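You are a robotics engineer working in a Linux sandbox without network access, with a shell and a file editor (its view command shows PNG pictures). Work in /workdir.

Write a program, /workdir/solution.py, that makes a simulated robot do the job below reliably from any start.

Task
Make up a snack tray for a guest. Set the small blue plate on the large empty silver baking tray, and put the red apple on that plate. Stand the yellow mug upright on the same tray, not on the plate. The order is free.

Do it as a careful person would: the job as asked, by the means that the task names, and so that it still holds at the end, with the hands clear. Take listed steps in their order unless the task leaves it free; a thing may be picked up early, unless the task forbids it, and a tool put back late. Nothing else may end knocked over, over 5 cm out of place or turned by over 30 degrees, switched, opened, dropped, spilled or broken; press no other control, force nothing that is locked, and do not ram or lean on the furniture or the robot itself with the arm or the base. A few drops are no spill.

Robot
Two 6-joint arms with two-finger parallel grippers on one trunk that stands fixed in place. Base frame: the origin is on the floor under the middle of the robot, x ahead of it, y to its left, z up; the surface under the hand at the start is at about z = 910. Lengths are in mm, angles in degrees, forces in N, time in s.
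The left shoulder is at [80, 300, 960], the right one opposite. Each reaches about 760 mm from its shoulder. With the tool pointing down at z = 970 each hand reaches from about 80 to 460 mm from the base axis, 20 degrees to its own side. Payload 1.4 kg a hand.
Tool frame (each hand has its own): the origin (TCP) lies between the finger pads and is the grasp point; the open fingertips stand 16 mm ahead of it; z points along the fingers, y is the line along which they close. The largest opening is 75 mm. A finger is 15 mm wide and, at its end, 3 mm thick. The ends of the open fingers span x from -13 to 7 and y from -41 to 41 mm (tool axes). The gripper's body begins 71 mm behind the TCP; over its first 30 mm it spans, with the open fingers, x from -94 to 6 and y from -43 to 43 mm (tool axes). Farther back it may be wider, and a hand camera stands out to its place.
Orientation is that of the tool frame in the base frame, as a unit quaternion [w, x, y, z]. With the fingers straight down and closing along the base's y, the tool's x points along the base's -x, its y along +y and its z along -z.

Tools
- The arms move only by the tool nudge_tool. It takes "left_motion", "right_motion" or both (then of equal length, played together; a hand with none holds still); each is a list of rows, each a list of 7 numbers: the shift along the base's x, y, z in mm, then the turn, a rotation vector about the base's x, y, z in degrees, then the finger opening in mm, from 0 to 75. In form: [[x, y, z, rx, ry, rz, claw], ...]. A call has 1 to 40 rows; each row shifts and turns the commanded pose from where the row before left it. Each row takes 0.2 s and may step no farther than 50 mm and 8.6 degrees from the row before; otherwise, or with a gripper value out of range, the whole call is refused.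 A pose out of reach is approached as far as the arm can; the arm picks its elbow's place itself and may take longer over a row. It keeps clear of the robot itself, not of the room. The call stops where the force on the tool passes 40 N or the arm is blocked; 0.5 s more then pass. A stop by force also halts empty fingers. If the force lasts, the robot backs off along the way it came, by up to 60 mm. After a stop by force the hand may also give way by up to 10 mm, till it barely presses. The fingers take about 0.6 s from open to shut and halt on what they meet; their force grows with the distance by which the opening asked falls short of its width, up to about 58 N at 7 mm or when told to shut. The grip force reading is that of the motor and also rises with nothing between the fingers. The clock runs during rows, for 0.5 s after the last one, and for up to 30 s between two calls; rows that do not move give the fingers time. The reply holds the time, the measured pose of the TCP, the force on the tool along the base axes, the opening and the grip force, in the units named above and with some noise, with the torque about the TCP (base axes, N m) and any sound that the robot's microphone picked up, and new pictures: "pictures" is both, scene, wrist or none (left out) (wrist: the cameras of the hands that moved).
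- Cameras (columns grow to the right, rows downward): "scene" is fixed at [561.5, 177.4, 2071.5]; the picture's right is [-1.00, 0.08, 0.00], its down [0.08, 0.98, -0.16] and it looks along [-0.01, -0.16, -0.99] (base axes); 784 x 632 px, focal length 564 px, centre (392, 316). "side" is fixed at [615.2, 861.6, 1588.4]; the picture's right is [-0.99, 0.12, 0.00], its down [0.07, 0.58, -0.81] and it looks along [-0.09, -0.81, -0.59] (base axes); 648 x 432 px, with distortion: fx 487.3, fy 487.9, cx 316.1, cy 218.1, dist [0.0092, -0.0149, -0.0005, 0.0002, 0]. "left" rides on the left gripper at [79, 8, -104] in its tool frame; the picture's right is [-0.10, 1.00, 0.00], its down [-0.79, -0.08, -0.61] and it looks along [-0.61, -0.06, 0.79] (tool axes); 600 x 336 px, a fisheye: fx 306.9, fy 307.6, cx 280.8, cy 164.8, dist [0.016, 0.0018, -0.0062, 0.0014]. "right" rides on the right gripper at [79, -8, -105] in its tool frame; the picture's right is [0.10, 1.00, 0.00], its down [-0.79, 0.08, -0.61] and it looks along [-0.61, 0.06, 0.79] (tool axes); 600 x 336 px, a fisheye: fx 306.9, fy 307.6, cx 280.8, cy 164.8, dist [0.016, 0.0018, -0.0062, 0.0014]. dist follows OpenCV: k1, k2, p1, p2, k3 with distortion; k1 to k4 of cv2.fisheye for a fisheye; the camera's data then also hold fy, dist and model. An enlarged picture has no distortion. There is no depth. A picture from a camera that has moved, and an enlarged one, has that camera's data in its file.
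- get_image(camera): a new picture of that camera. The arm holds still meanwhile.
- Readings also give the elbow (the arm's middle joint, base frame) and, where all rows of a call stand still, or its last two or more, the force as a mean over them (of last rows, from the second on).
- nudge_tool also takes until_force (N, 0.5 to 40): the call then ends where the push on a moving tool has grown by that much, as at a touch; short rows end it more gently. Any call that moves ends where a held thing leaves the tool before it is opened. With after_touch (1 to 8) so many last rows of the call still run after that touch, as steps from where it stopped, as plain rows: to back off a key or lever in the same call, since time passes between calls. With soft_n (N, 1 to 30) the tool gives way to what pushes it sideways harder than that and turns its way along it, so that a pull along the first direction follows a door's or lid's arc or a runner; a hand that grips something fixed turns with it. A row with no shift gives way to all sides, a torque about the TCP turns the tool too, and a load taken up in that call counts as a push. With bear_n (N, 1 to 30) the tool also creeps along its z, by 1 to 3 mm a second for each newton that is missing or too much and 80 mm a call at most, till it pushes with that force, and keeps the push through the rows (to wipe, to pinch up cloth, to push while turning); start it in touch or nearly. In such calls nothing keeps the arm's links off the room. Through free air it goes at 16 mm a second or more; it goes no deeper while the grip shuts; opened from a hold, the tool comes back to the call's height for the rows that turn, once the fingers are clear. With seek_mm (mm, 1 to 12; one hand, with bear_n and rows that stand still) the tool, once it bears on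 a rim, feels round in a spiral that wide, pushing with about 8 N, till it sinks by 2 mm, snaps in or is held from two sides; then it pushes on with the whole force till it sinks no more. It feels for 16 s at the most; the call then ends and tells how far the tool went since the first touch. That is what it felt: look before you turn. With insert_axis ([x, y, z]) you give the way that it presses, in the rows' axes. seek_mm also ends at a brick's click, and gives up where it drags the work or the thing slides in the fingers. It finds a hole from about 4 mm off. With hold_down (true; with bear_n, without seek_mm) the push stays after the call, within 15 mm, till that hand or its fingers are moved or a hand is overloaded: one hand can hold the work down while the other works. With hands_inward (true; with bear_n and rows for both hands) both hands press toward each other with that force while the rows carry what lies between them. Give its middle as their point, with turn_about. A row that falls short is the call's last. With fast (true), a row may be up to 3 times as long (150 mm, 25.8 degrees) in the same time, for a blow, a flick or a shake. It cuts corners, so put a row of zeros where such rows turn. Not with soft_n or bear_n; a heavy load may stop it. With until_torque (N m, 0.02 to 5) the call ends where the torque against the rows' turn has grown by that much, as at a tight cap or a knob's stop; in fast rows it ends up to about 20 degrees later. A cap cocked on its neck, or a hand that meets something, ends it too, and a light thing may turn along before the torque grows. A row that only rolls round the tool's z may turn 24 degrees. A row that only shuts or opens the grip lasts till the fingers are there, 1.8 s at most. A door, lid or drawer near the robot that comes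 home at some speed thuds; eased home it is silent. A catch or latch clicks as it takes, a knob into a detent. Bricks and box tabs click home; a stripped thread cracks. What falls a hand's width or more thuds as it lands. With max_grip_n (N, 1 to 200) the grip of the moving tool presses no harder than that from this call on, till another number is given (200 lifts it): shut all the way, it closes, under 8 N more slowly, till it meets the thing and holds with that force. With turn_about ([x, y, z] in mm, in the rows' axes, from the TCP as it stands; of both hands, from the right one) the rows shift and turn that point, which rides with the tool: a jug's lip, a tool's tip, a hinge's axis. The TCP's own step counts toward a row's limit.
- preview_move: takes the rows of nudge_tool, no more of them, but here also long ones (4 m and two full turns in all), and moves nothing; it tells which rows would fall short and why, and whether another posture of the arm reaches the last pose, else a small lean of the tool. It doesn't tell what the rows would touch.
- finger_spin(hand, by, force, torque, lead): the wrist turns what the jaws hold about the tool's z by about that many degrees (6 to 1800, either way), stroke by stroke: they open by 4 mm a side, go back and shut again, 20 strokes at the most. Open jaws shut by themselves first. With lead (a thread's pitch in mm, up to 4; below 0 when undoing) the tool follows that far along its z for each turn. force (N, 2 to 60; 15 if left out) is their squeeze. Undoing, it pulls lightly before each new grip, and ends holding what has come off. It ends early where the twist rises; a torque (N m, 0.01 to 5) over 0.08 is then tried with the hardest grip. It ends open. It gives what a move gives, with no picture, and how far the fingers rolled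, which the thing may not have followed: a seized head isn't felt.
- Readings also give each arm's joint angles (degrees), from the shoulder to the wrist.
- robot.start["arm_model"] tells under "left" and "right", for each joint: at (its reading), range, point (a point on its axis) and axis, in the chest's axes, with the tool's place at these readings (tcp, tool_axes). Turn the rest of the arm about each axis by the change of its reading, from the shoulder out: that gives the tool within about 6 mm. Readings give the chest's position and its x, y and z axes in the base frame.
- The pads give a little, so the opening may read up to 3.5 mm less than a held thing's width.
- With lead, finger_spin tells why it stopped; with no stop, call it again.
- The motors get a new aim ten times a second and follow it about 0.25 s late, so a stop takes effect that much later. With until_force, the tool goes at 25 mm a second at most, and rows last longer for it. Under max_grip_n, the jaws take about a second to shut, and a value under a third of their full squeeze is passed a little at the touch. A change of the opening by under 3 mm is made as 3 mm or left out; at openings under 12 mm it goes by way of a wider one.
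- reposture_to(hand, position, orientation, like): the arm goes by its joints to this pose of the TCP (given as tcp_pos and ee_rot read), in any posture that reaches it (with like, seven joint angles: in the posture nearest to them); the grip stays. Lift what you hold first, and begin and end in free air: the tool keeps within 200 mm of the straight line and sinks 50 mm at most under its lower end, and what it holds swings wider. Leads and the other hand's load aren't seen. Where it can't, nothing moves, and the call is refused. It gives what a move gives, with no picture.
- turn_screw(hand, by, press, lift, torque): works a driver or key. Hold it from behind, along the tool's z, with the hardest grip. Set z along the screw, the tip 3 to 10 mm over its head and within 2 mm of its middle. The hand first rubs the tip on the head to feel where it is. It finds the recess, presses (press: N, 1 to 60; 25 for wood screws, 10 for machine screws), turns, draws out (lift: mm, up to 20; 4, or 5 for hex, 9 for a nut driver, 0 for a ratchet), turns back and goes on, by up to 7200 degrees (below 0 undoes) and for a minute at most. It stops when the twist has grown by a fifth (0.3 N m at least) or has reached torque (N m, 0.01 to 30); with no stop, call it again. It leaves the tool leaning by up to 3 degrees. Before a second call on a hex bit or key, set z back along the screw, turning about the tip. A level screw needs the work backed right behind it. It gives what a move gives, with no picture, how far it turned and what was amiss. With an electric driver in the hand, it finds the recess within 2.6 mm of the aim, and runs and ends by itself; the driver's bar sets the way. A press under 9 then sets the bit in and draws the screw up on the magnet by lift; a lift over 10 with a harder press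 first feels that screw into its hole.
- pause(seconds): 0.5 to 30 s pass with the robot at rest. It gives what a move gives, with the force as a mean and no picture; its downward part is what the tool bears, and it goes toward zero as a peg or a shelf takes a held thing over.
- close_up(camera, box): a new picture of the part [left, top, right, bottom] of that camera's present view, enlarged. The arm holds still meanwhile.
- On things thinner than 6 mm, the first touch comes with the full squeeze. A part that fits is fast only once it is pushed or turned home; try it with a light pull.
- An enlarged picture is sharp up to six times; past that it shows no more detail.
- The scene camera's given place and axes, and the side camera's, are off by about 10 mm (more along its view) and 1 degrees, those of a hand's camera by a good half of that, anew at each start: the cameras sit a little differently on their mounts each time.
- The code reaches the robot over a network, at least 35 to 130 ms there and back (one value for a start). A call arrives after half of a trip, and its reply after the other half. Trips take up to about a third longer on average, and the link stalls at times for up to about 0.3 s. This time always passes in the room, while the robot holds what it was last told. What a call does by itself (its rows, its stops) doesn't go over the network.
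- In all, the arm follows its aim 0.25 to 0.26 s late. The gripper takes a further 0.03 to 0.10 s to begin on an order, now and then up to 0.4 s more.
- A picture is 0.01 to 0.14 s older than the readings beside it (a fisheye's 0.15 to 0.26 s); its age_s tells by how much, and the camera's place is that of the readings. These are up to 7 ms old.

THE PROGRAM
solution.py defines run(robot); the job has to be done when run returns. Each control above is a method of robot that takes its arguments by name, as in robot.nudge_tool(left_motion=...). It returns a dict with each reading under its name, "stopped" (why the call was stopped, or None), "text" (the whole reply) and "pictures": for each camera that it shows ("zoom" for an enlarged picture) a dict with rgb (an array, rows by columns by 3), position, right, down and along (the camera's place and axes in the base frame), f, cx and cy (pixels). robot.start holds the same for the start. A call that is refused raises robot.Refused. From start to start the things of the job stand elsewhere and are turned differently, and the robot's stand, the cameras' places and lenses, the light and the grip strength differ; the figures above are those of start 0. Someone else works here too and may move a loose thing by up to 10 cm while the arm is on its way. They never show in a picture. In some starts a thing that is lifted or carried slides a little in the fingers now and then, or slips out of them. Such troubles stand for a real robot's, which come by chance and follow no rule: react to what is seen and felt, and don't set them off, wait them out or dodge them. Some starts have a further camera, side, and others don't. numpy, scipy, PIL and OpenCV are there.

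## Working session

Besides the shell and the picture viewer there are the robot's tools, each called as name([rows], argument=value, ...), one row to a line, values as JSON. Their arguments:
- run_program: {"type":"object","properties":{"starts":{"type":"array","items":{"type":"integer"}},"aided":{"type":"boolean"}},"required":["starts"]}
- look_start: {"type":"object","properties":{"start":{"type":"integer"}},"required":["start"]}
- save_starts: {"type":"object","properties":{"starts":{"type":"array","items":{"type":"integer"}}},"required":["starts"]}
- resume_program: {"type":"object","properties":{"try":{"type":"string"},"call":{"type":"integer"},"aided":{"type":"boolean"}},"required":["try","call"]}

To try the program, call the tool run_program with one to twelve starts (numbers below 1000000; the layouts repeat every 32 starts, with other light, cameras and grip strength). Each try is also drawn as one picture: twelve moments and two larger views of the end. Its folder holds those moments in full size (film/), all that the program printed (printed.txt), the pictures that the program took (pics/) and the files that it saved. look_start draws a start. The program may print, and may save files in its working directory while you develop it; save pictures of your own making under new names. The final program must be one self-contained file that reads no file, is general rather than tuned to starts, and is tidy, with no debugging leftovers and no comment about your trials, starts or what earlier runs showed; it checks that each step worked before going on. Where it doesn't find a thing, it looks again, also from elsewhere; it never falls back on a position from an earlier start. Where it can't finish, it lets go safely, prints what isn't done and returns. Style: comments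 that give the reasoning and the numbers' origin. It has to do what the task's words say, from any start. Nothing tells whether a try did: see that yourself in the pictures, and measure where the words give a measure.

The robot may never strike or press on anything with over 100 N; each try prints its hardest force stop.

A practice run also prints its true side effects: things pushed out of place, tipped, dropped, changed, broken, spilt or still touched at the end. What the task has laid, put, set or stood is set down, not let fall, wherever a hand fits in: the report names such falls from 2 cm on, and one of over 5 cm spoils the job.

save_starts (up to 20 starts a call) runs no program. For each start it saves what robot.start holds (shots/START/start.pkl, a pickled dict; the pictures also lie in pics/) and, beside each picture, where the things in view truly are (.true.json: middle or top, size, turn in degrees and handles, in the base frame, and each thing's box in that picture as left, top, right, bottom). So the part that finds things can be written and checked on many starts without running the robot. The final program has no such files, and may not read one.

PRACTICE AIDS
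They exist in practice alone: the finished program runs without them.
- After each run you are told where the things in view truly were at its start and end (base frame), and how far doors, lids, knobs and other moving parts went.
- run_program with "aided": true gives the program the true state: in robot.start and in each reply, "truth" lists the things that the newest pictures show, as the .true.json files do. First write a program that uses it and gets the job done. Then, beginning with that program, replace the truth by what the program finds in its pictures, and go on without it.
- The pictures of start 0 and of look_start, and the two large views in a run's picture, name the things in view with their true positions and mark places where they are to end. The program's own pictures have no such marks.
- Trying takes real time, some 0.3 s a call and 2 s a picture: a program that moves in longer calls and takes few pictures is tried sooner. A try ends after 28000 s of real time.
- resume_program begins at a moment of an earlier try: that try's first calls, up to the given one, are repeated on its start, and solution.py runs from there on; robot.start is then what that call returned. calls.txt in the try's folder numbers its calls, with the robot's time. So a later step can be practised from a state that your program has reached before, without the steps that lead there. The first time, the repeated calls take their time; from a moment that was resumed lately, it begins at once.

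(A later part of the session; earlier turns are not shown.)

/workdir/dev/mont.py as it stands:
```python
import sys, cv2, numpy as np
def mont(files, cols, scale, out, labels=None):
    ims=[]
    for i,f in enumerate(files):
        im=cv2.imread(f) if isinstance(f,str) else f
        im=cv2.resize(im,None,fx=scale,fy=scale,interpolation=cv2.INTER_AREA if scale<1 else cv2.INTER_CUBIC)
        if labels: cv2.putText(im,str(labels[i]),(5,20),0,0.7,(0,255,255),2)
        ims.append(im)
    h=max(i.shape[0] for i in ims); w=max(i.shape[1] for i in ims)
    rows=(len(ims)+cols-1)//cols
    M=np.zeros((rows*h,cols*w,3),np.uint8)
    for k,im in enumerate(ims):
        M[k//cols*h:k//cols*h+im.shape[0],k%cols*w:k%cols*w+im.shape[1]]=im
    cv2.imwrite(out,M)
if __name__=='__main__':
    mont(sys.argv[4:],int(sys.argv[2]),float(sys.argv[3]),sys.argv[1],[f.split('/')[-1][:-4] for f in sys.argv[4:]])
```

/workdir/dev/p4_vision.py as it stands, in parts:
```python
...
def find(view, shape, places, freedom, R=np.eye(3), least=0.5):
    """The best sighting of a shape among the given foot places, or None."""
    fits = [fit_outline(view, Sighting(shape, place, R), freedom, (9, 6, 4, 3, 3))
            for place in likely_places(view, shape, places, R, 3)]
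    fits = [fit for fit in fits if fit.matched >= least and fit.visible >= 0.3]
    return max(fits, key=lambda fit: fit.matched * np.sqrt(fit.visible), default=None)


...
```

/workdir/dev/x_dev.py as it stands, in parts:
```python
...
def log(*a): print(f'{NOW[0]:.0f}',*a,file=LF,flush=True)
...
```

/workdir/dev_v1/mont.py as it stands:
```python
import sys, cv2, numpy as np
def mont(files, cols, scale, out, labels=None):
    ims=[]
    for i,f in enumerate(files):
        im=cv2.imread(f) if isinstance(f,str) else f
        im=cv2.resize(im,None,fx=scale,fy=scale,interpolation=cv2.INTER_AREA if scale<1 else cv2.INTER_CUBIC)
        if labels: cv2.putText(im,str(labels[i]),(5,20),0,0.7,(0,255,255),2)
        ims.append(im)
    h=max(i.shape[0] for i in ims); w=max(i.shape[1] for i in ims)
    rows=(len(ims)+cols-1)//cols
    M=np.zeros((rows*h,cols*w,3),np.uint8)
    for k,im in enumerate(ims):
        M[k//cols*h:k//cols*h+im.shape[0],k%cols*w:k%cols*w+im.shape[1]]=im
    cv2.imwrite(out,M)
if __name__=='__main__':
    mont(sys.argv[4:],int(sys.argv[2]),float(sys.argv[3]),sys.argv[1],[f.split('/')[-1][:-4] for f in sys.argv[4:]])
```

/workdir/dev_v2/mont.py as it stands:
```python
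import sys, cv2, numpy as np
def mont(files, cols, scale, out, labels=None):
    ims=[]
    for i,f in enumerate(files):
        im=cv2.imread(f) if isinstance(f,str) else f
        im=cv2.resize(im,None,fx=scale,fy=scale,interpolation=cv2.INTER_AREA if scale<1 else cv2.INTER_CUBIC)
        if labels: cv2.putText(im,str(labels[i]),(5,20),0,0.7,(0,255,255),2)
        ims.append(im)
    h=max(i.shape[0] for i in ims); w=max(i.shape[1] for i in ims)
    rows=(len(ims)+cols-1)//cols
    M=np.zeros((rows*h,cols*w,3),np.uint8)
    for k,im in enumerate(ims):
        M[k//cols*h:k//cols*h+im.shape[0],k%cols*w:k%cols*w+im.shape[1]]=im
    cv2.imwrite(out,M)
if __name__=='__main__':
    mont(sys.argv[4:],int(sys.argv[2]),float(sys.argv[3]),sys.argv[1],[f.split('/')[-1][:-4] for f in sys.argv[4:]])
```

```bash
cd /workdir; for s in 448 451 441; do echo == $s; grep -E "SURVEY|TROUBLE|SIDE|BERTH|stem|CHANGED|PLAN|NONE|DISAG" runs/043_start$s/log.txt | cut -c1-190; done
```

```text
== 448
8    stem 0/0 
8 v0 SURVEY tray [620.1 125.  910. ] 1 m1.00 | plate [ 535.  -340.8  924. ] m0.94 | mug [447.4 418.6 910. ] m0.90 h160 | apple [550.6 376.9 910. ] m0.99 clutter 127
8 PLAN right plate mug_first True cost 0.0 0.29 tilt 60.0 yaw -5 y [ 0.5 -0.   0.9]
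21 PLAN right plate mug_first True cost 0.0 0.65 tilt 60.0 yaw -6 y [ 0.5 -0.   0.9]
76    stem 0/0 
76 v11 SURVEY tray [620.1 125.  910. ] 1 m1.00 | plate [641.  148.8 914. ] m0.96 | mug [447.4 418.5 910. ] m0.90 h160 | apple [550.5 376.9 910. ] m0.99 clutter 127
76 PLAN left mug mug_first True cost 0.11 0.36 tilt 30.0 yaw 16 y [-0.3  1.   0. ]
89 PLAN left mug mug_first True cost 0.22 0.39 tilt 34.0 yaw 15 y [-0.3  1.   0. ]
109  v16 locate mug NONE 
139    stem 0/0 
139 v19 SURVEY tray [620.  125.1 910. ] 1 m1.00 | plate [640.9 148.7 914. ] m0.97 | mug [499.   87.1 914. ] m0.69 h105 | apple [551.3 376.4 910. ] m0.97 clutter 127
139 PLAN left apple mug_first False cost 0.22 0.35 tilt 49.0 yaw 7 y [-0.1  1.   0. ]
153 PLAN left apple mug_first False cost 0.22 0.35 tilt 49.0 yaw 8 y [-0.1  1.   0. ]
176 TROUBLE the left arm stopped: stopped in row 2 (left hand): the held thing left the tool; the commanded pose is now the measured one
183    stem 51/-160 
183 v24 SURVEY tray [620.  125.1 910. ] 1 m1.00 | plate [640.9 148.7 914. ] m0.96 | mug [498.9  87.1 914. ] m0.71 h105 | apple [549.9 372.1 910. ] m0.90 clutter 127
183    BERTH [447.4 418.6 910. ]
183 PLAN left apple mug_first False cost 0.48 0.51 tilt 50.0 yaw 23 y [-0.4  0.9  0. ]
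197 PLAN left apple mug_first False cost 0.5 0.64 tilt 50.0 yaw 22 y [-0.4  0.9  0. ]
241    stem 0/0 
241 v33 SURVEY tray [620.  125.1 910. ] 1 m1.00 | plate [640.9 148.7 914. ] m0.96 | mug [499.   87.2 914. ] m0.67 h105 | apple [452.9 421.5 910. ] m1.00 clutter 127
241 PLAN left apple mug_first False cost 0.22 0.35 tilt 49.0 yaw 16 y [-0.3  1.   0. ]
252 v34 CHANGED tray [620.  125.1 910. ] 1 m1.00 | plate [640.9 148.7 914. ] m0.96 | mug [499.   87.2 914. ] m0.67 h105 | apple [537.3 412.5 910. ] m1.00
255 PLAN left apple mug_first False cost 0.22 0.35 tilt 49.0 yaw 12 y [-0.2  1.   0. ]
306    stem 0/0 
306 v47 SURVEY tray [620.  125.1 910. ] 0 m1.00 | plate [640.7 148.9 914. ] m0.92 | mug [499.   87.1 914. ] m0.72 h105 | apple [648.6 146.5 919. ] m1.00 clutter 127
306    stem 0/0 
306 v48 SURVEY tray [620.  125.1 910. ] 0 m1.00 | plate [640.7 148.9 914. ] m0.92 | mug [499.   87.1 914. ] m0.69 h105 | apple [648.6 146.5 919. ] m1.00 clutter 127
== 451
10    stem 0/0 
10 v0 SURVEY tray [543.9 123.8 910. ] 12 m0.87 | plate [ 507.4 -309.7  924. ] m0.91 | mug [445.2 413.4 910. ] m0.83 h-130 | apple [644.3 482.9 910. ] m1.00 clutter 126
10 PLAN right plate mug_first True cost 0.0 0.02 tilt 60.0 yaw -1 y [ 0.5 -0.   0.9]
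22 PLAN right plate mug_first True cost 0.0 0.02 tilt 60.0 yaw -3 y [ 0.5 -0.   0.9]
72    stem 0/0 
72 v10 SURVEY tray [543.8 123.3 910. ] 12 m0.84 | plate [592.1 161.6 914. ] m0.86 | mug [445.2 413.5 910. ] m0.80 h-130 | apple [644.4 482.9 910. ] m1.00 clutter 127
72 PLAN left mug mug_first True cost 0.0 0.0 tilt 22.0 yaw 15 y [-0.3  1.   0. ]
84 PLAN left mug mug_first True cost 0.0 0.0 tilt 22.0 yaw 13 y [-0.2  1.   0. ]
86  v12 locate mug NONE 
86 TROUBLE the mug is not seen where it was
92    stem 0/0 
92 v13 SURVEY tray [543.8 123.4 910. ] 12 m0.84 | plate [592.2 161.6 914. ] m0.87 | mug [512. 357. 910.] m0.74 h-130 | apple [644.3 482.9 910. ] m1.00 clutter 128
92 PLAN left mug mug_first True cost 0.01 0.01 tilt 22.0 yaw 14 y [-0.2  1.   0. ]
104 PLAN left mug mug_first True cost 0.01 0.01 tilt 22.0 yaw 14 y [-0.2  1.   0. ]
121  v18 locate mug NONE 
124  v19 locate mug NONE 
130  v20 locate mug NONE 
146    stem 0/0 
146 v21 SURVEY tray [543.6 123.5 910. ] 12 m0.80 | plate [592.3 161.7 914. ] m0.86 | mug [459.7  78.9 914. ] m0.67 h-175 | apple [644.4 482.8 910. ] m1.00 clutter 129
146 PLAN left apple mug_first False cost 0.3 0.3 tilt 52.0 yaw 15 y [-0.3  1.   0. ]
159 PLAN left apple mug_first False cost 0.3 0.3 tilt 52.0 yaw 16 y [-0.3  1.   0. ]
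187 TROUBLE the left arm stopped: stopped in row 8 (left hand): the held thing left the tool; the commanded pose is now the measured one
193    stem 87/-80 
193 v28 SURVEY tray [543.6 123.5 910. ] 12 m0.79 | plate [592.3 161.7 914. ] m0.86 | mug [459.7  78.9 914. ] m0.66 h-175 | apple [644.4 390.5 910. ] m1.00 clutter 127
193    BERTH [445.2 413.4 910. ]
193 PLAN left apple mug_first False cost 3.84 3.85 tilt 50.0 yaw 52 y [-0.8  0.6  0. ]
210 PLAN left apple mug_first False cost 3.9 3.92 tilt 50.0 yaw 38 y [-0.6  0.8  0. ]
256    stem 51/-80 
256 v39 SURVEY tray [543.7 123.6 910. ] 12 m0.79 | plate [592.3 161.7 914. ] m0.86 | mug [459.7  78.9 914. ] m0.67 h-175 | apple [440.  422.9 910. ] m1.00 clutter 129
256    BERTH [445.2 413.4 910. ]
256 PLAN left apple mug_first False cost 0.94 0.94 tilt 10.0 yaw -30 y [1.  0.2 0.1]
271 PLAN left apple mug_first False cost 0.93 0.93 tilt 10.0 yaw -29 y [1.  0.2 0.1]
311    stem 0/0 
311 v48 SURVEY tray [543.7 123.6 910. ] 12 m0.80 | plate [592.3 161.7 914. ] m0.86 | mug [459.7  78.9 914. ] m0.66 h-175 | apple [453.8 413.1 910. ] m1.00 clutter 129
311 PLAN left apple mug_first False cost 0.25 0.25 tilt 34.0 yaw 33 y [-0.6  0.8 -0. ]
322 PLAN left apple mug_first False cost 0.25 0.25 tilt 34.0 yaw 34 y [-0.6  0.8 -0. ]
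372    stem 0/0 
372 v61 SURVEY tray [543.8 123.7 910. ] 12 m0.83 | plate [592.2 161.9 914. ] m0.86 | mug [459.7  78.8 914. ] m0.67 h-175 | apple [590.7 159.  919. ] m0.87 clutter 131
372    stem 0/0 
372 v62 SURVEY tray [543.9 123.8 910. ] 12 m0.83 | plate [592.1 161.9 914. ] m0.84 | mug [459.6  78.7 914. ] m0.67 h-175 | apple [590.6 159.  919. ] m0.87 clutter 129
== 441
11    stem 0/0 
11 v0 SURVEY tray [581.6  -4.8 910. ] 6 m0.96 | plate [ 493.9 -373.5  924. ] m1.00 | mug [525.1 246.3 910. ] m0.73 h-155 | apple [656.6 335.3 910. ] m1.00 clutter 137
11 PLAN right plate mug_first True cost 0.0 0.57 tilt 60.0 yaw -10 y [ 0.5 -0.1  0.9]
23 PLAN right plate mug_first True cost 0.0 1.59 tilt 60.0 yaw -4 y [ 0.5 -0.   0.9]
26 TROUBLE the plate is not seen where it was
34    stem 0/0 
34 v3 SURVEY tray [581.6  -4.8 910. ] 6 m0.96 | plate [ 532.  -310.3  924. ] m0.98 | mug [525.1 246.2 910. ] m0.73 h-155 | apple [657.  335.6 910. ] m1.00 clutter 137
34 PLAN right plate mug_first True cost 0.0 1.59 tilt 60.0 yaw 3 y [0.5 0.  0.9]
45    offset [72.3 42.  30.1] DISAGREES
45 TROUBLE the plate is not seen where it was
52    stem 0/0 
52 v5 SURVEY tray [581.6  -4.7 910. ] 6 m0.94 | plate [ 532.  -310.3  924. ] m0.99 | mug [525.1 246.2 910. ] m0.72 h-155 | apple [657.  335.6 910. ] m1.00 clutter 137
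52 PLAN right plate mug_first True cost 0.27 1.86 tilt 60.0 yaw 31 y [0.4 0.3 0.9]
63 PLAN right plate mug_first True cost 0.27 0.98 tilt 60.0 yaw -23 y [ 0.5 -0.2  0.9]
116    stem 0/0 
116 v14 SURVEY tray [581.6  -5.4 910. ] 6 m0.93 | plate [624.3  29.6 914. ] m0.91 | mug [525.2 246.2 910. ] m0.72 h-160 | apple [656.9 335.7 910. ] m1.00 clutter 137
116 PLAN left mug mug_first True cost 0.06 0.19 tilt 26.0 yaw 5 y [-0.1  1.   0. ]
130 PLAN left mug mug_first True cost 0.12 0.3 tilt 30.0 yaw 3 y [-0.1  1.   0. ]
176    stem 0/0 
176 v21 SURVEY tray [581.5  -5.1 910. ] 6 m0.93 | plate [624.2  29.5 914. ] m0.90 | mug [473.8  -1.5 914. ] m0.71 h160 | apple [656.8 335.4 910. ] m1.00 clutter 139
176 PLAN left apple mug_first False cost 0.3 0.54 tilt 52.0 yaw 3 y [-0.1  1.   0. ]
190 PLAN left apple mug_first False cost 0.42 0.56 tilt 55.0 yaw 4 y [0.  1.  0.1]
242    stem 0/0 
242 v34 SURVEY tray [581.6  -5.2 910. ] 6 m0.97 | plate [624.6  29.6 914. ] m0.92 | mug [473.9  -1.4 914. ] m0.71 h160 | apple [630.6  21.9 919. ] m0.96 clutter 137
242    stem 0/0 
242 v35 SURVEY tray [581.6  -5.1 910. ] 6 m0.94 | plate [624.6  29.6 914. ] m0.91 | mug [473.9  -1.4 914. ] m0.69 h160 | apple [630.9  22.3 919. ] m0.88 clutter 138
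```

View /workdir/runs/043_start451/film.png

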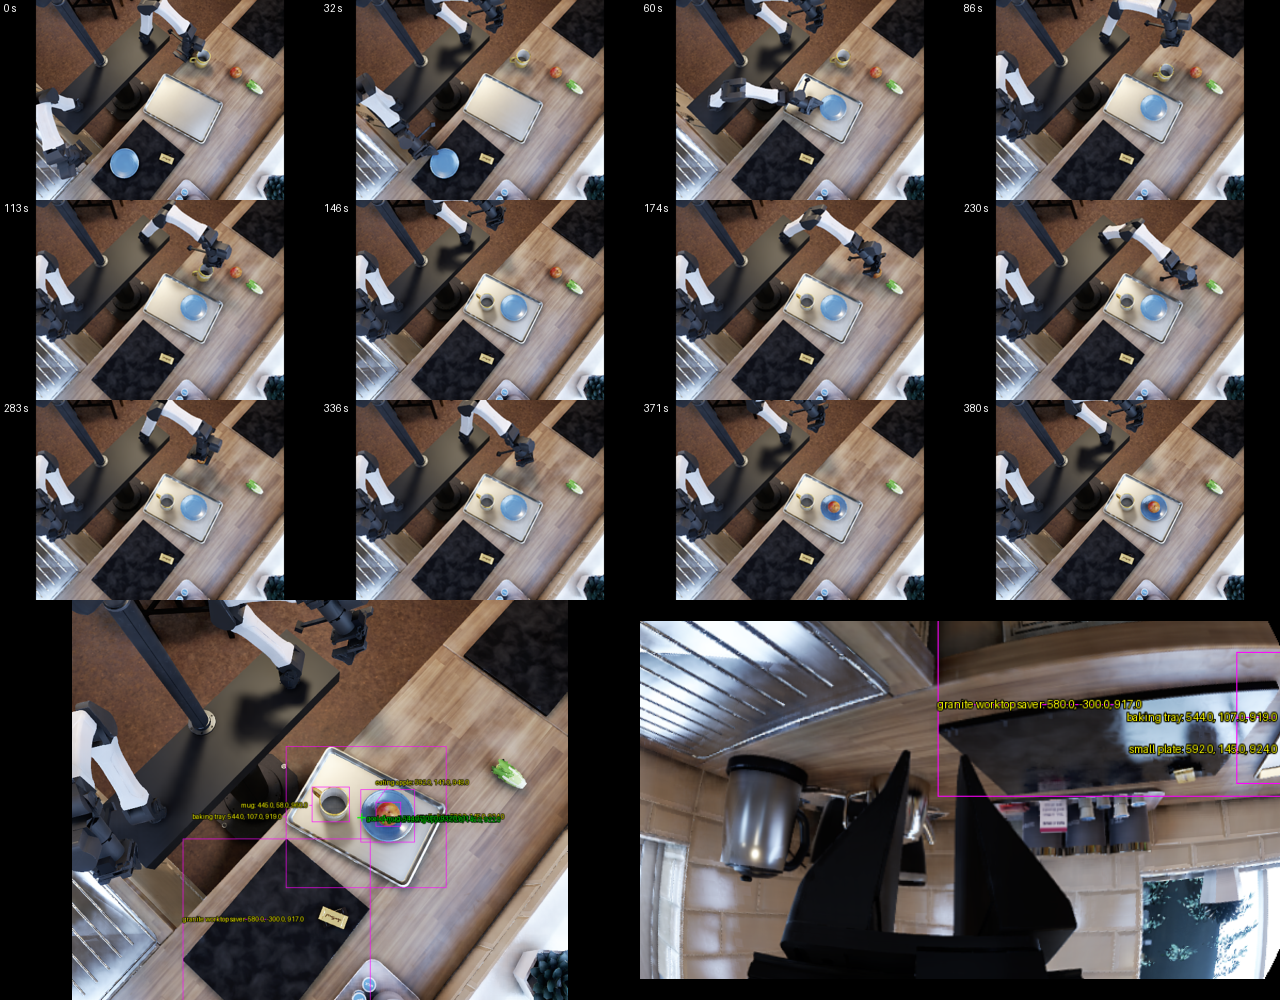

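run_program(starts=[452,453,454,455,456,458,459,460,461,462,463,464])

```text
start 452: the program ran to its end; ended at 221 s after 141 calls; force stops 0; side effects: none; picture: runs/044_start452/film.png
truly, at the start (base frame, mm): small plate middle [580.0, -427.0, 934.0], turned -141.0 degrees; baking tray middle [565.0, 60.0, 919.0], turned -1.0 degrees; eating apple middle [668.0, 354.0, 940.0], turned 100.0 degrees; mug middle [554.0, 283.0, 956.0], turned 85.0 degrees; granite worktop saver middle [580.0, -400.0, 917.0], turned -178.0 degrees; wrapped biscuit middle [663.0, -268.0, 937.0], turned -160.0 degrees; wrapped biscuit middle [665.0, -265.0, 928.0], turned -120.0 degrees; crockery cupboard left door middle [394.0, 262.0, 498.0], turned to 0.0 degrees (shut 0.0, open 100.0); crockery cupboard right door middle [394.0, -254.0, 498.0], turned to 0.0 degrees (shut 0.0, open 88.0)
truly, at the end (base frame, mm): small plate middle [598.0, 75.0, 924.0], turned -88.0 degrees; baking tray middle [565.0, 60.0, 919.0], turned -1.0 degrees; eating apple middle [611.0, 69.0, 949.0], turned 72.0 degrees; mug middle [466.0, 29.0, 960.0], turned 52.0 degrees; granite worktop saver middle [580.0, -400.0, 917.0], turned -178.0 degrees
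truly, parts that move: crockery cupboard left door turns from 0 (shut) to 100 (open) degrees: 0 at the start, 0 to 0 on the way, 0 at the end; crockery cupboard right door turns from 0 (shut) to 88 (open) degrees: 0 at the start, 0 to 0 on the way, 0 at the end
The snack tray is made up.

start 453: the program ran to its end; ended at 208 s after 139 calls; force stops 0; side effects: none; picture: runs/044_start453/film.png
truly, at the start (base frame, mm): small plate middle [514.0, -345.0, 934.0], turned -165.0 degrees; baking tray middle [574.0, 45.0, 919.0], turned -93.0 degrees; eating apple middle [637.0, 393.0, 940.0], turned -114.0 degrees; mug middle [507.0, 353.0, 956.0], turned 150.0 degrees; granite worktop saver middle [580.0, -400.0, 917.0], turned -178.0 degrees; crockery cupboard left door middle [394.0, 262.0, 498.0], turned to 0.0 degrees (shut 0.0, open 100.0); sink cupboard left door middle [132.0, -612.0, 498.0], turned to 0.0 degrees (shut 0.0, open 84.0); wrapped biscuit middle [663.0, -268.0, 937.0], turned -160.0 degrees; wrapped biscuit middle [665.0, -265.0, 928.0], turned -120.0 degrees
truly, at the end (base frame, mm): small plate middle [603.0, 129.0, 924.0], turned -121.0 degrees; baking tray middle [574.0, 45.0, 919.0], turned -93.0 degrees; eating apple middle [612.0, 123.0, 949.0], turned -141.0 degrees; mug middle [532.0, 6.0, 960.0], turned 79.0 degrees; granite worktop saver middle [580.0, -400.0, 917.0], turned -178.0 degrees
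truly, parts that move: crockery cupboard left door turns from 0 (shut) to 100 (open) degrees: 0 at the start, 0 to 0 on the way, 0 at the end; sink cupboard left door turns from 0 (shut) to 84 (open) degrees: 0 at the start, 0 to 0 on the way, 0 at the end
The snack tray is made up.

start 454: the program ran to its end; ended at 190 s after 131 calls; force stops 0; side effects: none; picture: runs/044_start454/film.png
truly, at the start (base frame, mm): small plate middle [479.0, -501.0, 934.0], turned 8.0 degrees; baking tray middle [538.0, 1.0, 919.0], turned 2.0 degrees; eating apple middle [688.0, 198.0, 940.0], turned -167.0 degrees; mug middle [392.0, 253.0, 956.0], turned -22.0 degrees; granite worktop saver middle [530.0, -450.0, 917.0], turned -178.0 degrees; wrapped biscuit middle [613.0, -318.0, 937.0], turned -160.0 degrees; wrapped biscuit middle [615.0, -315.0, 928.0], turned -120.0 degrees; lettuce heart middle [728.0, 320.0, 933.0], turned -180.0 degrees
truly, at the end (base frame, mm): small plate middle [575.0, 5.0, 924.0], turned 67.0 degrees; baking tray middle [538.0, 1.0, 919.0], turned 2.0 degrees; eating apple middle [583.0, 4.0, 949.0], turned 175.0 degrees; mug middle [439.0, 33.0, 960.0], turned -55.0 degrees; granite worktop saver middle [530.0, -450.0, 917.0], turned -178.0 degrees; wrapped biscuit middle [613.0, -318.0, 937.0], turned -160.0 degrees; wrapped biscuit middle [615.0, -315.0, 928.0], turned -120.0 degrees
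The snack tray is made up.

start 455: the program ran to its end; ended at 235 s after 161 calls; force stops 0; side effects: none; picture: runs/044_start455/film.png
truly, at the start (base frame, mm): small plate middle [509.0, -349.0, 934.0], turned -64.0 degrees; baking tray middle [520.0, 65.0, 919.0], turned 12.0 degrees; eating apple middle [642.0, 406.0, 940.0], turned -149.0 degrees; mug middle [513.0, 437.0, 956.0], turned 143.0 degrees; granite worktop saver middle [580.0, -350.0, 917.0], turned -178.0 degrees; crockery cupboard left door middle [394.0, 312.0, 498.0], turned to 0.0 degrees (shut 0.0, open 100.0); sink cupboard left door middle [132.0, -562.0, 498.0], turned to 0.0 degrees (shut 0.0, open 84.0)
truly, at the end (base frame, mm): small plate middle [574.0, 72.0, 924.0], turned -20.0 degrees; baking tray middle [520.0, 65.0, 919.0], turned 12.0 degrees; eating apple middle [580.0, 76.0, 949.0], turned 162.0 degrees; mug middle [426.0, 45.0, 960.0], turned 99.0 degrees; granite worktop saver middle [580.0, -350.0, 917.0], turned -178.0 degrees
truly, parts that move: crockery cupboard left door turns from 0 (shut) to 100 (open) degrees: 0 at the start, 0 to 0 on the way, 0 at the end; sink cupboard left door turns from 0 (shut) to 84 (open) degrees: 0 at the start, 0 to 0 on the way, 0 at the end
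Looking again: the mug is not seen where it was
The snack tray is made up.

start 456: the program ran to its end; ended at 200 s after 137 calls; force stops 0; side effects: none; picture: runs/044_start456/film.png
truly, at the start (base frame, mm): small plate middle [499.0, -373.0, 934.0], turned -134.0 degrees; baking tray middle [574.0, 77.0, 919.0], turned 165.0 degrees; eating apple middle [679.0, 328.0, 940.0], turned -127.0 degrees; mug middle [485.0, 386.0, 956.0], turned -80.0 degrees; granite worktop saver middle [530.0, -350.0, 917.0], turned -178.0 degrees; teapot lid middle [578.0, -745.0, 1037.0], turned -180.0 degrees; lettuce heart middle [728.0, 420.0, 933.0], turned -180.0 degrees
truly, at the end (base frame, mm): small plate middle [598.0, 94.0, 924.0], turned -89.0 degrees; baking tray middle [574.0, 77.0, 919.0], turned 165.0 degrees; eating apple middle [607.0, 87.0, 949.0], turned -167.0 degrees; mug middle [441.0, 53.0, 960.0], turned -135.0 degrees; granite worktop saver middle [530.0, -350.0, 917.0], turned -178.0 degrees; wrapped biscuit middle [613.0, -218.0, 937.0], turned -160.0 degrees
The snack tray is made up.

start 458: the program ran to its end; ended at 244 s after 164 calls; force stops 0; side effects: none; picture: runs/044_start458/film.png
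truly, at the start (base frame, mm): small plate middle [496.0, -320.0, 934.0], turned 11.0 degrees; baking tray middle [544.0, 122.0, 919.0], turned 107.0 degrees; eating apple middle [616.0, 427.0, 940.0], turned 18.0 degrees; mug middle [441.0, 440.0, 956.0], turned 125.0 degrees; granite worktop saver middle [580.0, -350.0, 917.0], turned -178.0 degrees; wrapped biscuit middle [663.0, -218.0, 937.0], turned -160.0 degrees; wrapped biscuit middle [665.0, -215.0, 928.0], turned -120.0 degrees; crockery cupboard left door middle [394.0, 312.0, 498.0], turned to 0.0 degrees (shut 0.0, open 100.0); crockery cupboard right door middle [394.0, -204.0, 498.0], turned to 0.0 degrees (shut 0.0, open 88.0)
truly, at the end (base frame, mm): small plate middle [545.0, 208.0, 924.0], turned 76.0 degrees; baking tray middle [544.0, 122.0, 919.0], turned 107.0 degrees; eating apple middle [553.0, 212.0, 949.0], turned -6.0 degrees; mug middle [532.0, 60.0, 960.0], turned 66.0 degrees; granite worktop saver middle [580.0, -350.0, 917.0], turned -178.0 degrees
truly, parts that move: crockery cupboard left door turns from 0 (shut) to 100 (open) degrees: 0 at the start, 0 to 0 on the way, 0 at the end; crockery cupboard right door turns from 0 (shut) to 88 (open) degrees: 0 at the start, 0 to 0 on the way, 0 at the end
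Looking again: the plate was missed
The snack tray is made up.

start 459: the program ran to its end; ended at 221 s after 143 calls; force stops 0; side effects: none; picture: runs/044_start459/film.png
truly, at the start (base frame, mm): small plate middle [543.0, -421.0, 934.0], turned 26.0 degrees; baking tray middle [595.0, 27.0, 919.0], turned 17.0 degrees; eating apple middle [671.0, 269.0, 940.0], turned 10.0 degrees; mug middle [468.0, 435.0, 956.0], turned 177.0 degrees; granite worktop saver middle [580.0, -400.0, 917.0], turned -178.0 degrees; crockery cupboard left door middle [394.0, 262.0, 498.0], turned to 0.0 degrees (shut 0.0, open 100.0); sink cupboard left door middle [132.0, -612.0, 498.0], turned to 0.0 degrees (shut 0.0, open 84.0)
truly, at the end (base frame, mm): small plate middle [628.0, 50.0, 924.0], turned 120.0 degrees; baking tray middle [595.0, 27.0, 919.0], turned 17.0 degrees; eating apple middle [633.0, 42.0, 949.0], turned -23.0 degrees; mug middle [471.0, 43.0, 960.0], turned 149.0 degrees; granite worktop saver middle [580.0, -400.0, 917.0], turned -178.0 degrees
truly, parts that move: crockery cupboard left door turns from 0 (shut) to 100 (open) degrees: 0 at the start, 0 to 0 on the way, 0 at the end; sink cupboard left door turns from 0 (shut) to 84 (open) degrees: 0 at the start, 0 to 0 on the way, 0 at the end; pan cupboard drawer slides from 0 (shut) to 400 (open) mm: 0 at the start, 0 to 0 on the way, 0 at the end
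The snack tray is made up.

start 460: the program ran to its end; ended at 219 s after 140 calls; force stops 0; side effects: none; picture: runs/044_start460/film.png
truly, at the start (base frame, mm): small plate middle [529.0, -363.0, 934.0], turned 81.0 degrees; baking tray middle [629.0, 81.0, 919.0], turned 9.0 degrees; eating apple middle [617.0, 411.0, 940.0], turned 145.0 degrees; mug middle [472.0, 463.0, 956.0], turned 133.0 degrees; granite worktop saver middle [530.0, -350.0, 917.0], turned -178.0 degrees; teapot lid middle [578.0, -745.0, 1037.0], turned -180.0 degrees; lettuce heart middle [728.0, 420.0, 933.0], turned -180.0 degrees
truly, at the end (base frame, mm): small plate middle [649.0, 109.0, 924.0], turned 115.0 degrees; baking tray middle [629.0, 81.0, 919.0], turned 9.0 degrees; eating apple middle [645.0, 118.0, 949.0], turned 109.0 degrees; mug middle [517.0, 61.0, 960.0], turned 84.0 degrees; granite worktop saver middle [530.0, -350.0, 917.0], turned -178.0 degrees
The snack tray is made up.

start 461: the program ran to its end; ended at 256 s after 170 calls; force stops 1, the hardest at 41 N; side effects: none; picture: runs/044_start461/film.png
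truly, at the start (base frame, mm): small plate middle [498.0, -395.0, 934.0], turned -9.0 degrees; baking tray middle [568.0, 14.0, 919.0], turned -163.0 degrees; eating apple middle [622.0, 392.0, 940.0], turned -2.0 degrees; mug middle [442.0, 417.0, 956.0], turned 67.0 degrees; granite worktop saver middle [580.0, -400.0, 917.0], turned -178.0 degrees; crockery cupboard left door middle [394.0, 262.0, 498.0], turned to 0.0 degrees (shut 0.0, open 100.0); sink cupboard left door middle [132.0, -612.0, 498.0], turned to 0.0 degrees (shut 0.0, open 84.0); wrapped biscuit middle [663.0, -268.0, 937.0], turned -160.0 degrees
truly, at the end (base frame, mm): small plate middle [606.0, 49.0, 924.0], turned 46.0 degrees; baking tray middle [568.0, 14.0, 919.0], turned -163.0 degrees; eating apple middle [599.0, 63.0, 949.0], turned -42.0 degrees; mug middle [469.0, 22.0, 960.0], turned -19.0 degrees; granite worktop saver middle [580.0, -400.0, 917.0], turned -178.0 degrees
truly, parts that move: crockery cupboard left door turns from 0 (shut) to 100 (open) degrees: 0 at the start, 0 to 0 on the way, 0 at the end; sink cupboard left door turns from 0 (shut) to 84 (open) degrees: 0 at the start, 0 to 0 on the way, 0 at the end
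Looking again: the right arm stopped: stopped in row 1 (right hand): the force on the tool passed its limit at 41 N (the readings are from after the stop); the commanded pose is now the measured one
The snack tray is made up.

start 462: the program ran to its end; ended at 223 s after 140 calls; force stops 0; side effects: none; picture: runs/044_start462/film.png
truly, at the start (base frame, mm): small plate middle [535.0, -430.0, 934.0], turned -37.0 degrees; baking tray middle [681.0, 1.0, 919.0], turned -170.0 degrees; eating apple middle [627.0, 387.0, 940.0], turned -26.0 degrees; mug middle [542.0, 274.0, 956.0], turned -173.0 degrees; granite worktop saver middle [580.0, -400.0, 917.0], turned -178.0 degrees; crockery cupboard left door middle [394.0, 262.0, 498.0], turned to 0.0 degrees (shut 0.0, open 100.0); sink cupboard left door middle [132.0, -612.0, 498.0], turned to 0.0 degrees (shut 0.0, open 84.0)
truly, at the end (base frame, mm): small plate middle [591.0, 18.0, 924.0], turned 17.0 degrees; baking tray middle [681.0, 1.0, 919.0], turned -170.0 degrees; eating apple middle [601.0, 12.0, 949.0], turned -64.0 degrees; mug middle [736.0, 50.0, 960.0], turned 133.0 degrees; granite worktop saver middle [580.0, -400.0, 917.0], turned -178.0 degrees
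truly, parts that move: crockery cupboard left door turns from 0 (shut) to 100 (open) degrees: 0 at the start, 0 to 0 on the way, 0 at the end; sink cupboard left door turns from 0 (shut) to 84 (open) degrees: 0 at the start, 0 to 0 on the way, 0 at the end
The snack tray is made up.

start 463: the program ran to its end; ended at 201 s after 135 calls; force stops 0; side effects: none; picture: runs/044_start463/film.png
truly, at the start (base frame, mm): small plate middle [448.0, -450.0, 934.0], turned -106.0 degrees; baking tray middle [492.0, -81.0, 919.0], turned 170.0 degrees; eating apple middle [580.0, 226.0, 940.0], turned -89.0 degrees; mug middle [406.0, 178.0, 956.0], turned -98.0 degrees; granite worktop saver middle [530.0, -550.0, 917.0], turned -178.0 degrees; wrapped biscuit middle [613.0, -418.0, 937.0], turned -160.0 degrees; wrapped biscuit middle [615.0, -415.0, 928.0], turned -120.0 degrees; lettuce heart middle [728.0, 220.0, 933.0], turned -180.0 degrees
truly, at the end (base frame, mm): small plate middle [544.0, -55.0, 924.0], turned -56.0 degrees; baking tray middle [492.0, -81.0, 919.0], turned 170.0 degrees; eating apple middle [542.0, -55.0, 949.0], turned -116.0 degrees; mug middle [369.0, -90.0, 960.0], turned -129.0 degrees; granite worktop saver middle [530.0, -550.0, 917.0], turned -178.0 degrees; wrapped biscuit middle [613.0, -418.0, 937.0], turned -160.0 degrees; wrapped biscuit middle [615.0, -415.0, 928.0], turned -120.0 degrees
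truly, parts that move: crockery cupboard right door turns from 0 (shut) to 88 (open) degrees: 0 at the start, 0 to 0 on the way, 0 at the end
The snack tray is made up.

start 464: the program ran to its end; ended at 233 s after 145 calls; force stops 0; side effects: none; picture: runs/044_start464/film.png
truly, at the start (base frame, mm): small plate middle [490.0, -401.0, 934.0], turned -5.0 degrees; baking tray middle [596.0, -121.0, 919.0], turned -178.0 degrees; eating apple middle [731.0, 139.0, 940.0], turned -58.0 degrees; mug middle [433.0, 325.0, 956.0], turned 134.0 degrees; granite worktop saver middle [580.0, -500.0, 917.0], turned -178.0 degrees; crockery cupboard left door middle [394.0, 162.0, 498.0], turned to 0.0 degrees (shut 0.0, open 100.0); sink cupboard left door middle [132.0, -712.0, 498.0], turned to 0.0 degrees (shut 0.0, open 84.0); wrapped biscuit middle [663.0, -368.0, 937.0], turned -160.0 degrees; wrapped biscuit middle [665.0, -365.0, 928.0], turned -120.0 degrees
truly, at the end (base frame, mm): small plate middle [631.0, -97.0, 924.0], turned 35.0 degrees; baking tray middle [596.0, -121.0, 919.0], turned -178.0 degrees; eating apple middle [633.0, -97.0, 949.0], turned -71.0 degrees; mug middle [499.0, -61.0, 960.0], turned 70.0 degrees; granite worktop saver middle [580.0, -500.0, 917.0], turned -178.0 degrees
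truly, parts that move: crockery cupboard left door turns from 0 (shut) to 100 (open) degrees: 0 at the start, 0 to 0 on the way, 0 at the end; sink cupboard left door turns from 0 (shut) to 84 (open) degrees: 0 at the start, 0 to 0 on the way, 0 at the end
Looking again: the plate is not seen where it was
The snack tray is made up.
```

```bash
cd /workdir; for s in 461 458; do echo == $s; awk '{print} /TROUBLE/{n++} n&&/SURVEY/{exit}' runs/044_start$s/log.txt | cut -c1-200; done
```

```text
== 461
5    move 8 to [ 222.4  393.9 1064.3] tilt 33.0 err [ 0.2 -0.1  2.8] zmax 1064.0
6 cal left 0.72 [  84.2    7.6 -108.2]
11    move 8 to [ 222.5 -393.9 1064.3] tilt 33.0 err [-1.5  0.   1.2] zmax 1064.0
12 cal right 0.75 [ 79.2  -6.1 -97.8]
12    stem 0/0 
12 v0 SURVEY tray [565.6  21.5 910. ] 17 m0.99 | plate [ 496.9 -384.7  924. ] m1.00 | mug [429.8 407.8 910. ] m0.91 h65 | apple [619.5 398.8 910. ] m1.00 clutter 132
12 PLAN right plate mug_first True cost 0.0 0.14 tilt 60.0 yaw -11 y [ 0.5 -0.1  0.9]
24    move 17 to [ 356.9 -352.5 1006.3] tilt 60.0 err [ 0.2 -0.1 -1.7] zmax 1066.0
27  v1 locate plate [ 496.8 -395.6  921.4] d [ -0.1 -10.9  -2.6] up [0.5 0.3] m0.99 v0.82 tool [-16.6  17.4 158.5] w20.2 
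27    offset [ -0.1 -10.9  -2.6] 
27 PLAN right plate mug_first True cost 0.0 0.18 tilt 60.0 yaw -12 y [ 0.5 -0.1  0.9]
29  v2 locate plate [ 495.8 -396.2  921.7] d [-1.  -0.6  0.3] up [0.4 0.1] m1.00 v0.78 tool [ -5.   33.8 145.3] w20.2 
33  v3 locate plate [ 497.2 -395.   921.7] d [1.4 1.2 0. ] up [0.3 0.1] m0.99 v0.77 tool [ -1.7  32.2 102.6] w20.2 
35  v4 locate plate [ 497.8 -393.3  921.9] d [0.6 1.8 0.1] up [0.6 0.3] m1.00 v0.78 tool [-3.1 34.2 83.2] w20.2 
35    offset [ 0.9 -8.5 -2.1] 
39    settle [ 430.8 -373.3  942.2] err [-6.4  1.7 -1.5] [0.6 0.7 0.4] sag [ 1.1  2.5 -1.4 -3.  -1.7  0.3]
40    TEXT ['stopped in row 1 (right hand): the force on the tool passed its limit at 41 N (the readings are from after the stop); the commanded pose is now the measured one']
40 TROUBLE the right arm stopped: stopped in row 1 (right hand): the force on the tool passed its limit at 41 N (the readings are from after the stop); the commanded pose is now the measured one
40 recover at [ 430.2 -373.4  948.7] 3.2 
40   LOWER to [ 430.2 -373.4  888.7] tilt 60.0 yaw -12
50      down [946.7, 945.5, 944.3, 943.2, 941.1, 940.2, 939.0, 937.9, 936.7]
51    grip 20.0 20.0 0.0 [ 447.4 -375.2  940. ]
59    move 20 to [ 222.5 -393.9 1064.3] tilt 35.0 err [ 5.5 -4.  -9.4] zmax 1064.0
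59 recovered 
59    stem 0/0 
59 v5 SURVEY tray [565.5  21.5 910. ] 17 m0.99 | plate [ 528.8 -374.6  924. ] m0.97 | mug [429.7 407.8 910. ] m0.91 h65 | apple [619.4 398.8 910. ] m1.00 clutter 130
== 458
5    move 8 to [ 222.8  394.  1064.3] tilt 33.0 err [-1.5  0.   0.8] zmax 1064.0
6 cal left 0.88 [  89.5   15.4 -113.2]
10    move 8 to [ 222.9 -393.8 1064.2] tilt 34.0 err [ 0.2 -0.6  2.6] zmax 1064.0
11 cal right 0.71 [ 75.   -9.1 -95.5]
11    stem 0/0 
11 v0 SURVEY tray [559.7  89.6 910. ] -73 m1.00 | plate [ 512.4 -354.2  924. ] m0.97 | mug [465. 394. 910.] m0.80 h125 | apple [627.8 393.  910. ] m1.00 clutter 133
11 PLAN right plate mug_first True cost 0.0 0.26 tilt 60.0 yaw -7 y [ 0.5 -0.1  0.9]
23    move 17 to [ 370.5 -332.1 1006.3] tilt 59.0 err [-0.5 -1.  -0.6] zmax 1067.0
26  v1 locate plate [ 495.7 -320.8  921.8] d [-16.7  33.4  -2.2] up [-0.7  1.9] m1.00 v0.59 tool [ 26.2   5.9 139.9] w19.7 
26    offset [-16.7  33.4  -2.2] 
26 PLAN right plate mug_first True cost 0.0 0.1 tilt 60.0 yaw -3 y [ 0.5 -0.   0.9]
28  v2 locate plate [ 493.4 -317.7  923.9] d [-2.2  3.1  2.1] up [-0.5  1.9] m1.00 v0.72 tool [  0.2  33.9 143.2] w19.7 
32  v3 locate plate [ 492.7 -318.2  924.6] d [-0.7 -0.4  0.6] up [-0.1  1.9] m1.00 v0.76 tool [ -5.   31.  100.6] w19.7 
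34  v4 locate plate [ 493.3 -315.9  924.8] d [0.5 2.2 0.2] up [-0.2  1.8] m1.00 v0.73 tool [-1.8 32.  83.9] w19.7 
34    offset [-19.1  38.3   0.8] 
40    grip 0.0 0.0 44.6 [ 424.1 -307.3  938.7]
40 TROUBLE the plate was missed
40 recover at [ 424.1 -307.3  938.7] 0.0 
41    grip 20.0 19.9 0.1 [ 428.  -307.7  945.2]
48    move 18 to [ 222.9 -393.8 1064.2] tilt 32.0 err [-0.6 -1.1 -2.4] zmax 1064.0
48 recovered 
48    stem 0/0 
48 v5 SURVEY tray [559.7  89.6 910. ] -73 m1.00 | plate [ 532.2 -348.6  924. ] m0.87 | mug [464.9 393.9 910. ] m0.81 h125 | apple [627.7 393.1 910. ] m1.00 clutter 135
```

```bash
cd /workdir; cat > dev/t_grip.py <<'E'
import re,glob,sys,numpy as np
num=lambda s:[float(x) for x in re.findall(r'-?\d+\.?\d*',s)]
for f in sorted(sum([glob.glob(f'runs/{r}_start*/log.txt') for r in sys.argv[1:]],[])):
    L=open(f).read().split('\n'); last=None; st=''
    for i,l in enumerate(L):
        if 'cal right' in l: cal=l.split('right')[1]
        if 'locate plate [' in l: last=l; st=''
        elif 'locate' in l: last=None
        if 'settle' in l: st=l[l.index('err'):l.index('sag')]
        if last and ('grip 0.0' in l or 'TROUBLE the right arm stopped' in l and 'force' in l):
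            foot=np.array(num(last[last.index('['):last.index(']')])); up=last[last.index('up'):last.index(' m')]
            g=num(l)[2:] if 'grip' in l else [0,0,*foot]
            nxt=next((x for x in L[i:] if 'locate plate' in x),'')
            print(f[5:17],cal,up,'w',g[0],'d',(np.array(g[2:])-foot).round(1),'r',np.hypot(*(np.array(g[2:])-foot)[:2]).round(1),nxt[nxt.find('tool'):nxt.find('] w')],st); last=None
E
python3 dev/t_grip.py 043 044 | cut -c1-170; python3 dev/mont.py /tmp/m.png 3 0.9 runs/044_start458/v0[345]* runs/044_start461/v0[345]*
```

```text
043_start440  0.6 [ 83.1  -7.2 -98.3] up [-1.1  3.9] w 5.1 d [-70.4   2.8  21.4] r 70.5 tool [-3.6 30.9 63.6 err [ 0.9 -0.1  4.2] [-0.  -0.8  0. ] 
043_start441  0.76 [  81.3   -6.9 -100.9] up [-6.2 -3.3] w 5.5 d [-64.1  30.9  14.9] r 71.2 tool [-6.  32.4 63.4 
043_start442  0.69 [  86.9   -7.7 -111.4] up [-4.3  2.2] w 3.5 d [-69.2  11.9  16.6] r 70.2 tool [-4.5 32.2 61.  
043_start443  0.71 [ 72.1  -7.9 -96.7] up [1.3 2.3] w 5.1 d [-62.4  30.2  21.7] r 69.3 tool [-1.9 32.1 63.4 
043_start444  0.65 [ 83.1  -9.2 -96.3] up [ 1.6 -2.4] w 5.5 d [-65.5  17.8  23.4] r 67.9 tool [-3.7 32.3 61.9 
043_start445  0.73 [  78.7   -2.8 -100.4] up [-2.4  2.3] w 3.4 d [-69.5   5.2  16.8] r 69.7 tool [-7.7 31.6 61.3 
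043_start446  0.81 [  78.8   -3.2 -103.5] up [-3.1  3.9] w 3.4 d [-71.    5.9  16. ] r 71.2 tool [-5.  32.3 62.9 
043_start447  0.72 [  89.4   -9.6 -111.5] up [-2.   3.7] w 3.7 d [-68.2   2.9  17.2] r 68.3 tool [-1.3 32.9 60.7 
043_start448  0.7 [  87.6   -1.8 -102.5] up [2.8 0.1] w 4.1 d [-65.6  10.7  27.1] r 66.5 tool [-6.7 31.4 63.3 
043_start449  0.6 [  84.5   -5.7 -101. ] up [3.2 0.4] w 3.4 d [-64.8   5.8  27.1] r 65.1 tool [ 0.9 32.7 62.4 
043_start450  0.78 [ 75.9  -4.  -93.1] up [0.3 0.8] w 3.6 d [-64.5  20.4  22.4] r 67.6 tool [-6.4 31.9 61.2 
043_start451  0.77 [ 72.4  -4.9 -99.3] up [ 3.3 -0. ] w 4.3 d [-64.6   8.8  27.9] r 65.2 tool [-1.5 31.7 62.7 
044_start452  0.72 [  81.1  -11.1 -105.9] up [0.1 1.7] w 3.8 d [-63.8  20.7  23.7] r 67.1 tool [-2.  31.8 61.2 
044_start453  0.62 [  81.6   -1.5 -102.1] up [-0.9  2.4] w 3.4 d [-69.   10.2  19.2] r 69.7 tool [-2.9 31.1 62.6 
044_start454  0.58 [  84.1   -3.4 -108.8] up [-2.7 -0.2] w 3.2 d [-60.4  34.3  20.1] r 69.5 tool [-6.  31.2 62.9 
044_start455  0.76 [  82.    -8.8 -101.1] up [-2.1  1. ] w 3.3 d [-68.8  12.3  18.8] r 69.9 tool [-4.4 32.8 62.3 
044_start456  0.74 [  82.4   -0.6 -111. ] up [0.7 0.6] w 3.5 d [-64.1  15.6  23.1] r 66.0 tool [-1.9 32.6 61.3 
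044_start458  0.71 [ 75.   -9.1 -95.5] up [-0.2  1.8] w 0.0 d [-69.2   8.6  13.9] r 69.7 tool [ -9.1  14.8 159.3 
044_start458  0.71 [ 75.   -9.1 -95.5] up [-0.1  1.9] w 3.4 d [-68.4   7.4  21.1] r 68.8 tool [-4.6 31.  61.7 
044_start459  0.54 [ 78.5 -10.6 -98.2] up [-1.9 -0.9] w 5.9 d [-35.6  60.1  20.8] r 69.9 tool [ -3.2 -33.3  63.3 err [1.3 1.3 5. ] [-0.6 -0.5  0.3] 
044_start460  0.73 [ 77.3 -13.1 -97.5] up [2.3 1.2] w 5.0 d [-65.5  13.   26.7] r 66.8 tool [-5.2 31.6 62.  
044_start461  0.75 [ 79.2  -6.1 -97.8] up [0.6 0.3] w 0 d [0. 0. 0.] r 0.0 tool [ -9.9  17.  158.3 err [-6.4  1.7 -1.5] [0.6 0.7 0.4] 
044_start461  0.75 [ 79.2  -6.1 -97.8] up [0.4 0.4] w 3.4 d [-64.9  16.4  22.5] r 66.9 tool [-2.4 32.5 61.5 
044_start462  0.64 [  85.6   -6.9 -104.5] up [ 0.4 -0.5] w 3.5 d [-65.5  23.   22.1] r 69.4 tool [-4.8 32.2 62.4 
044_start463  0.4 [  87.1  -10.8 -114.3] up [-0.9  1.1] w 4.1 d [-60.9  27.9  22. ] r 67.0 tool [-5.  31.2 60.5 
044_start464  0.68 [  80.4  -11.8 -105.5] up [ 3.2 -0.9] w 3.4 d [-62.   25.9  27.1] r 67.2 tool [-5.4 31.5 62.4 
```

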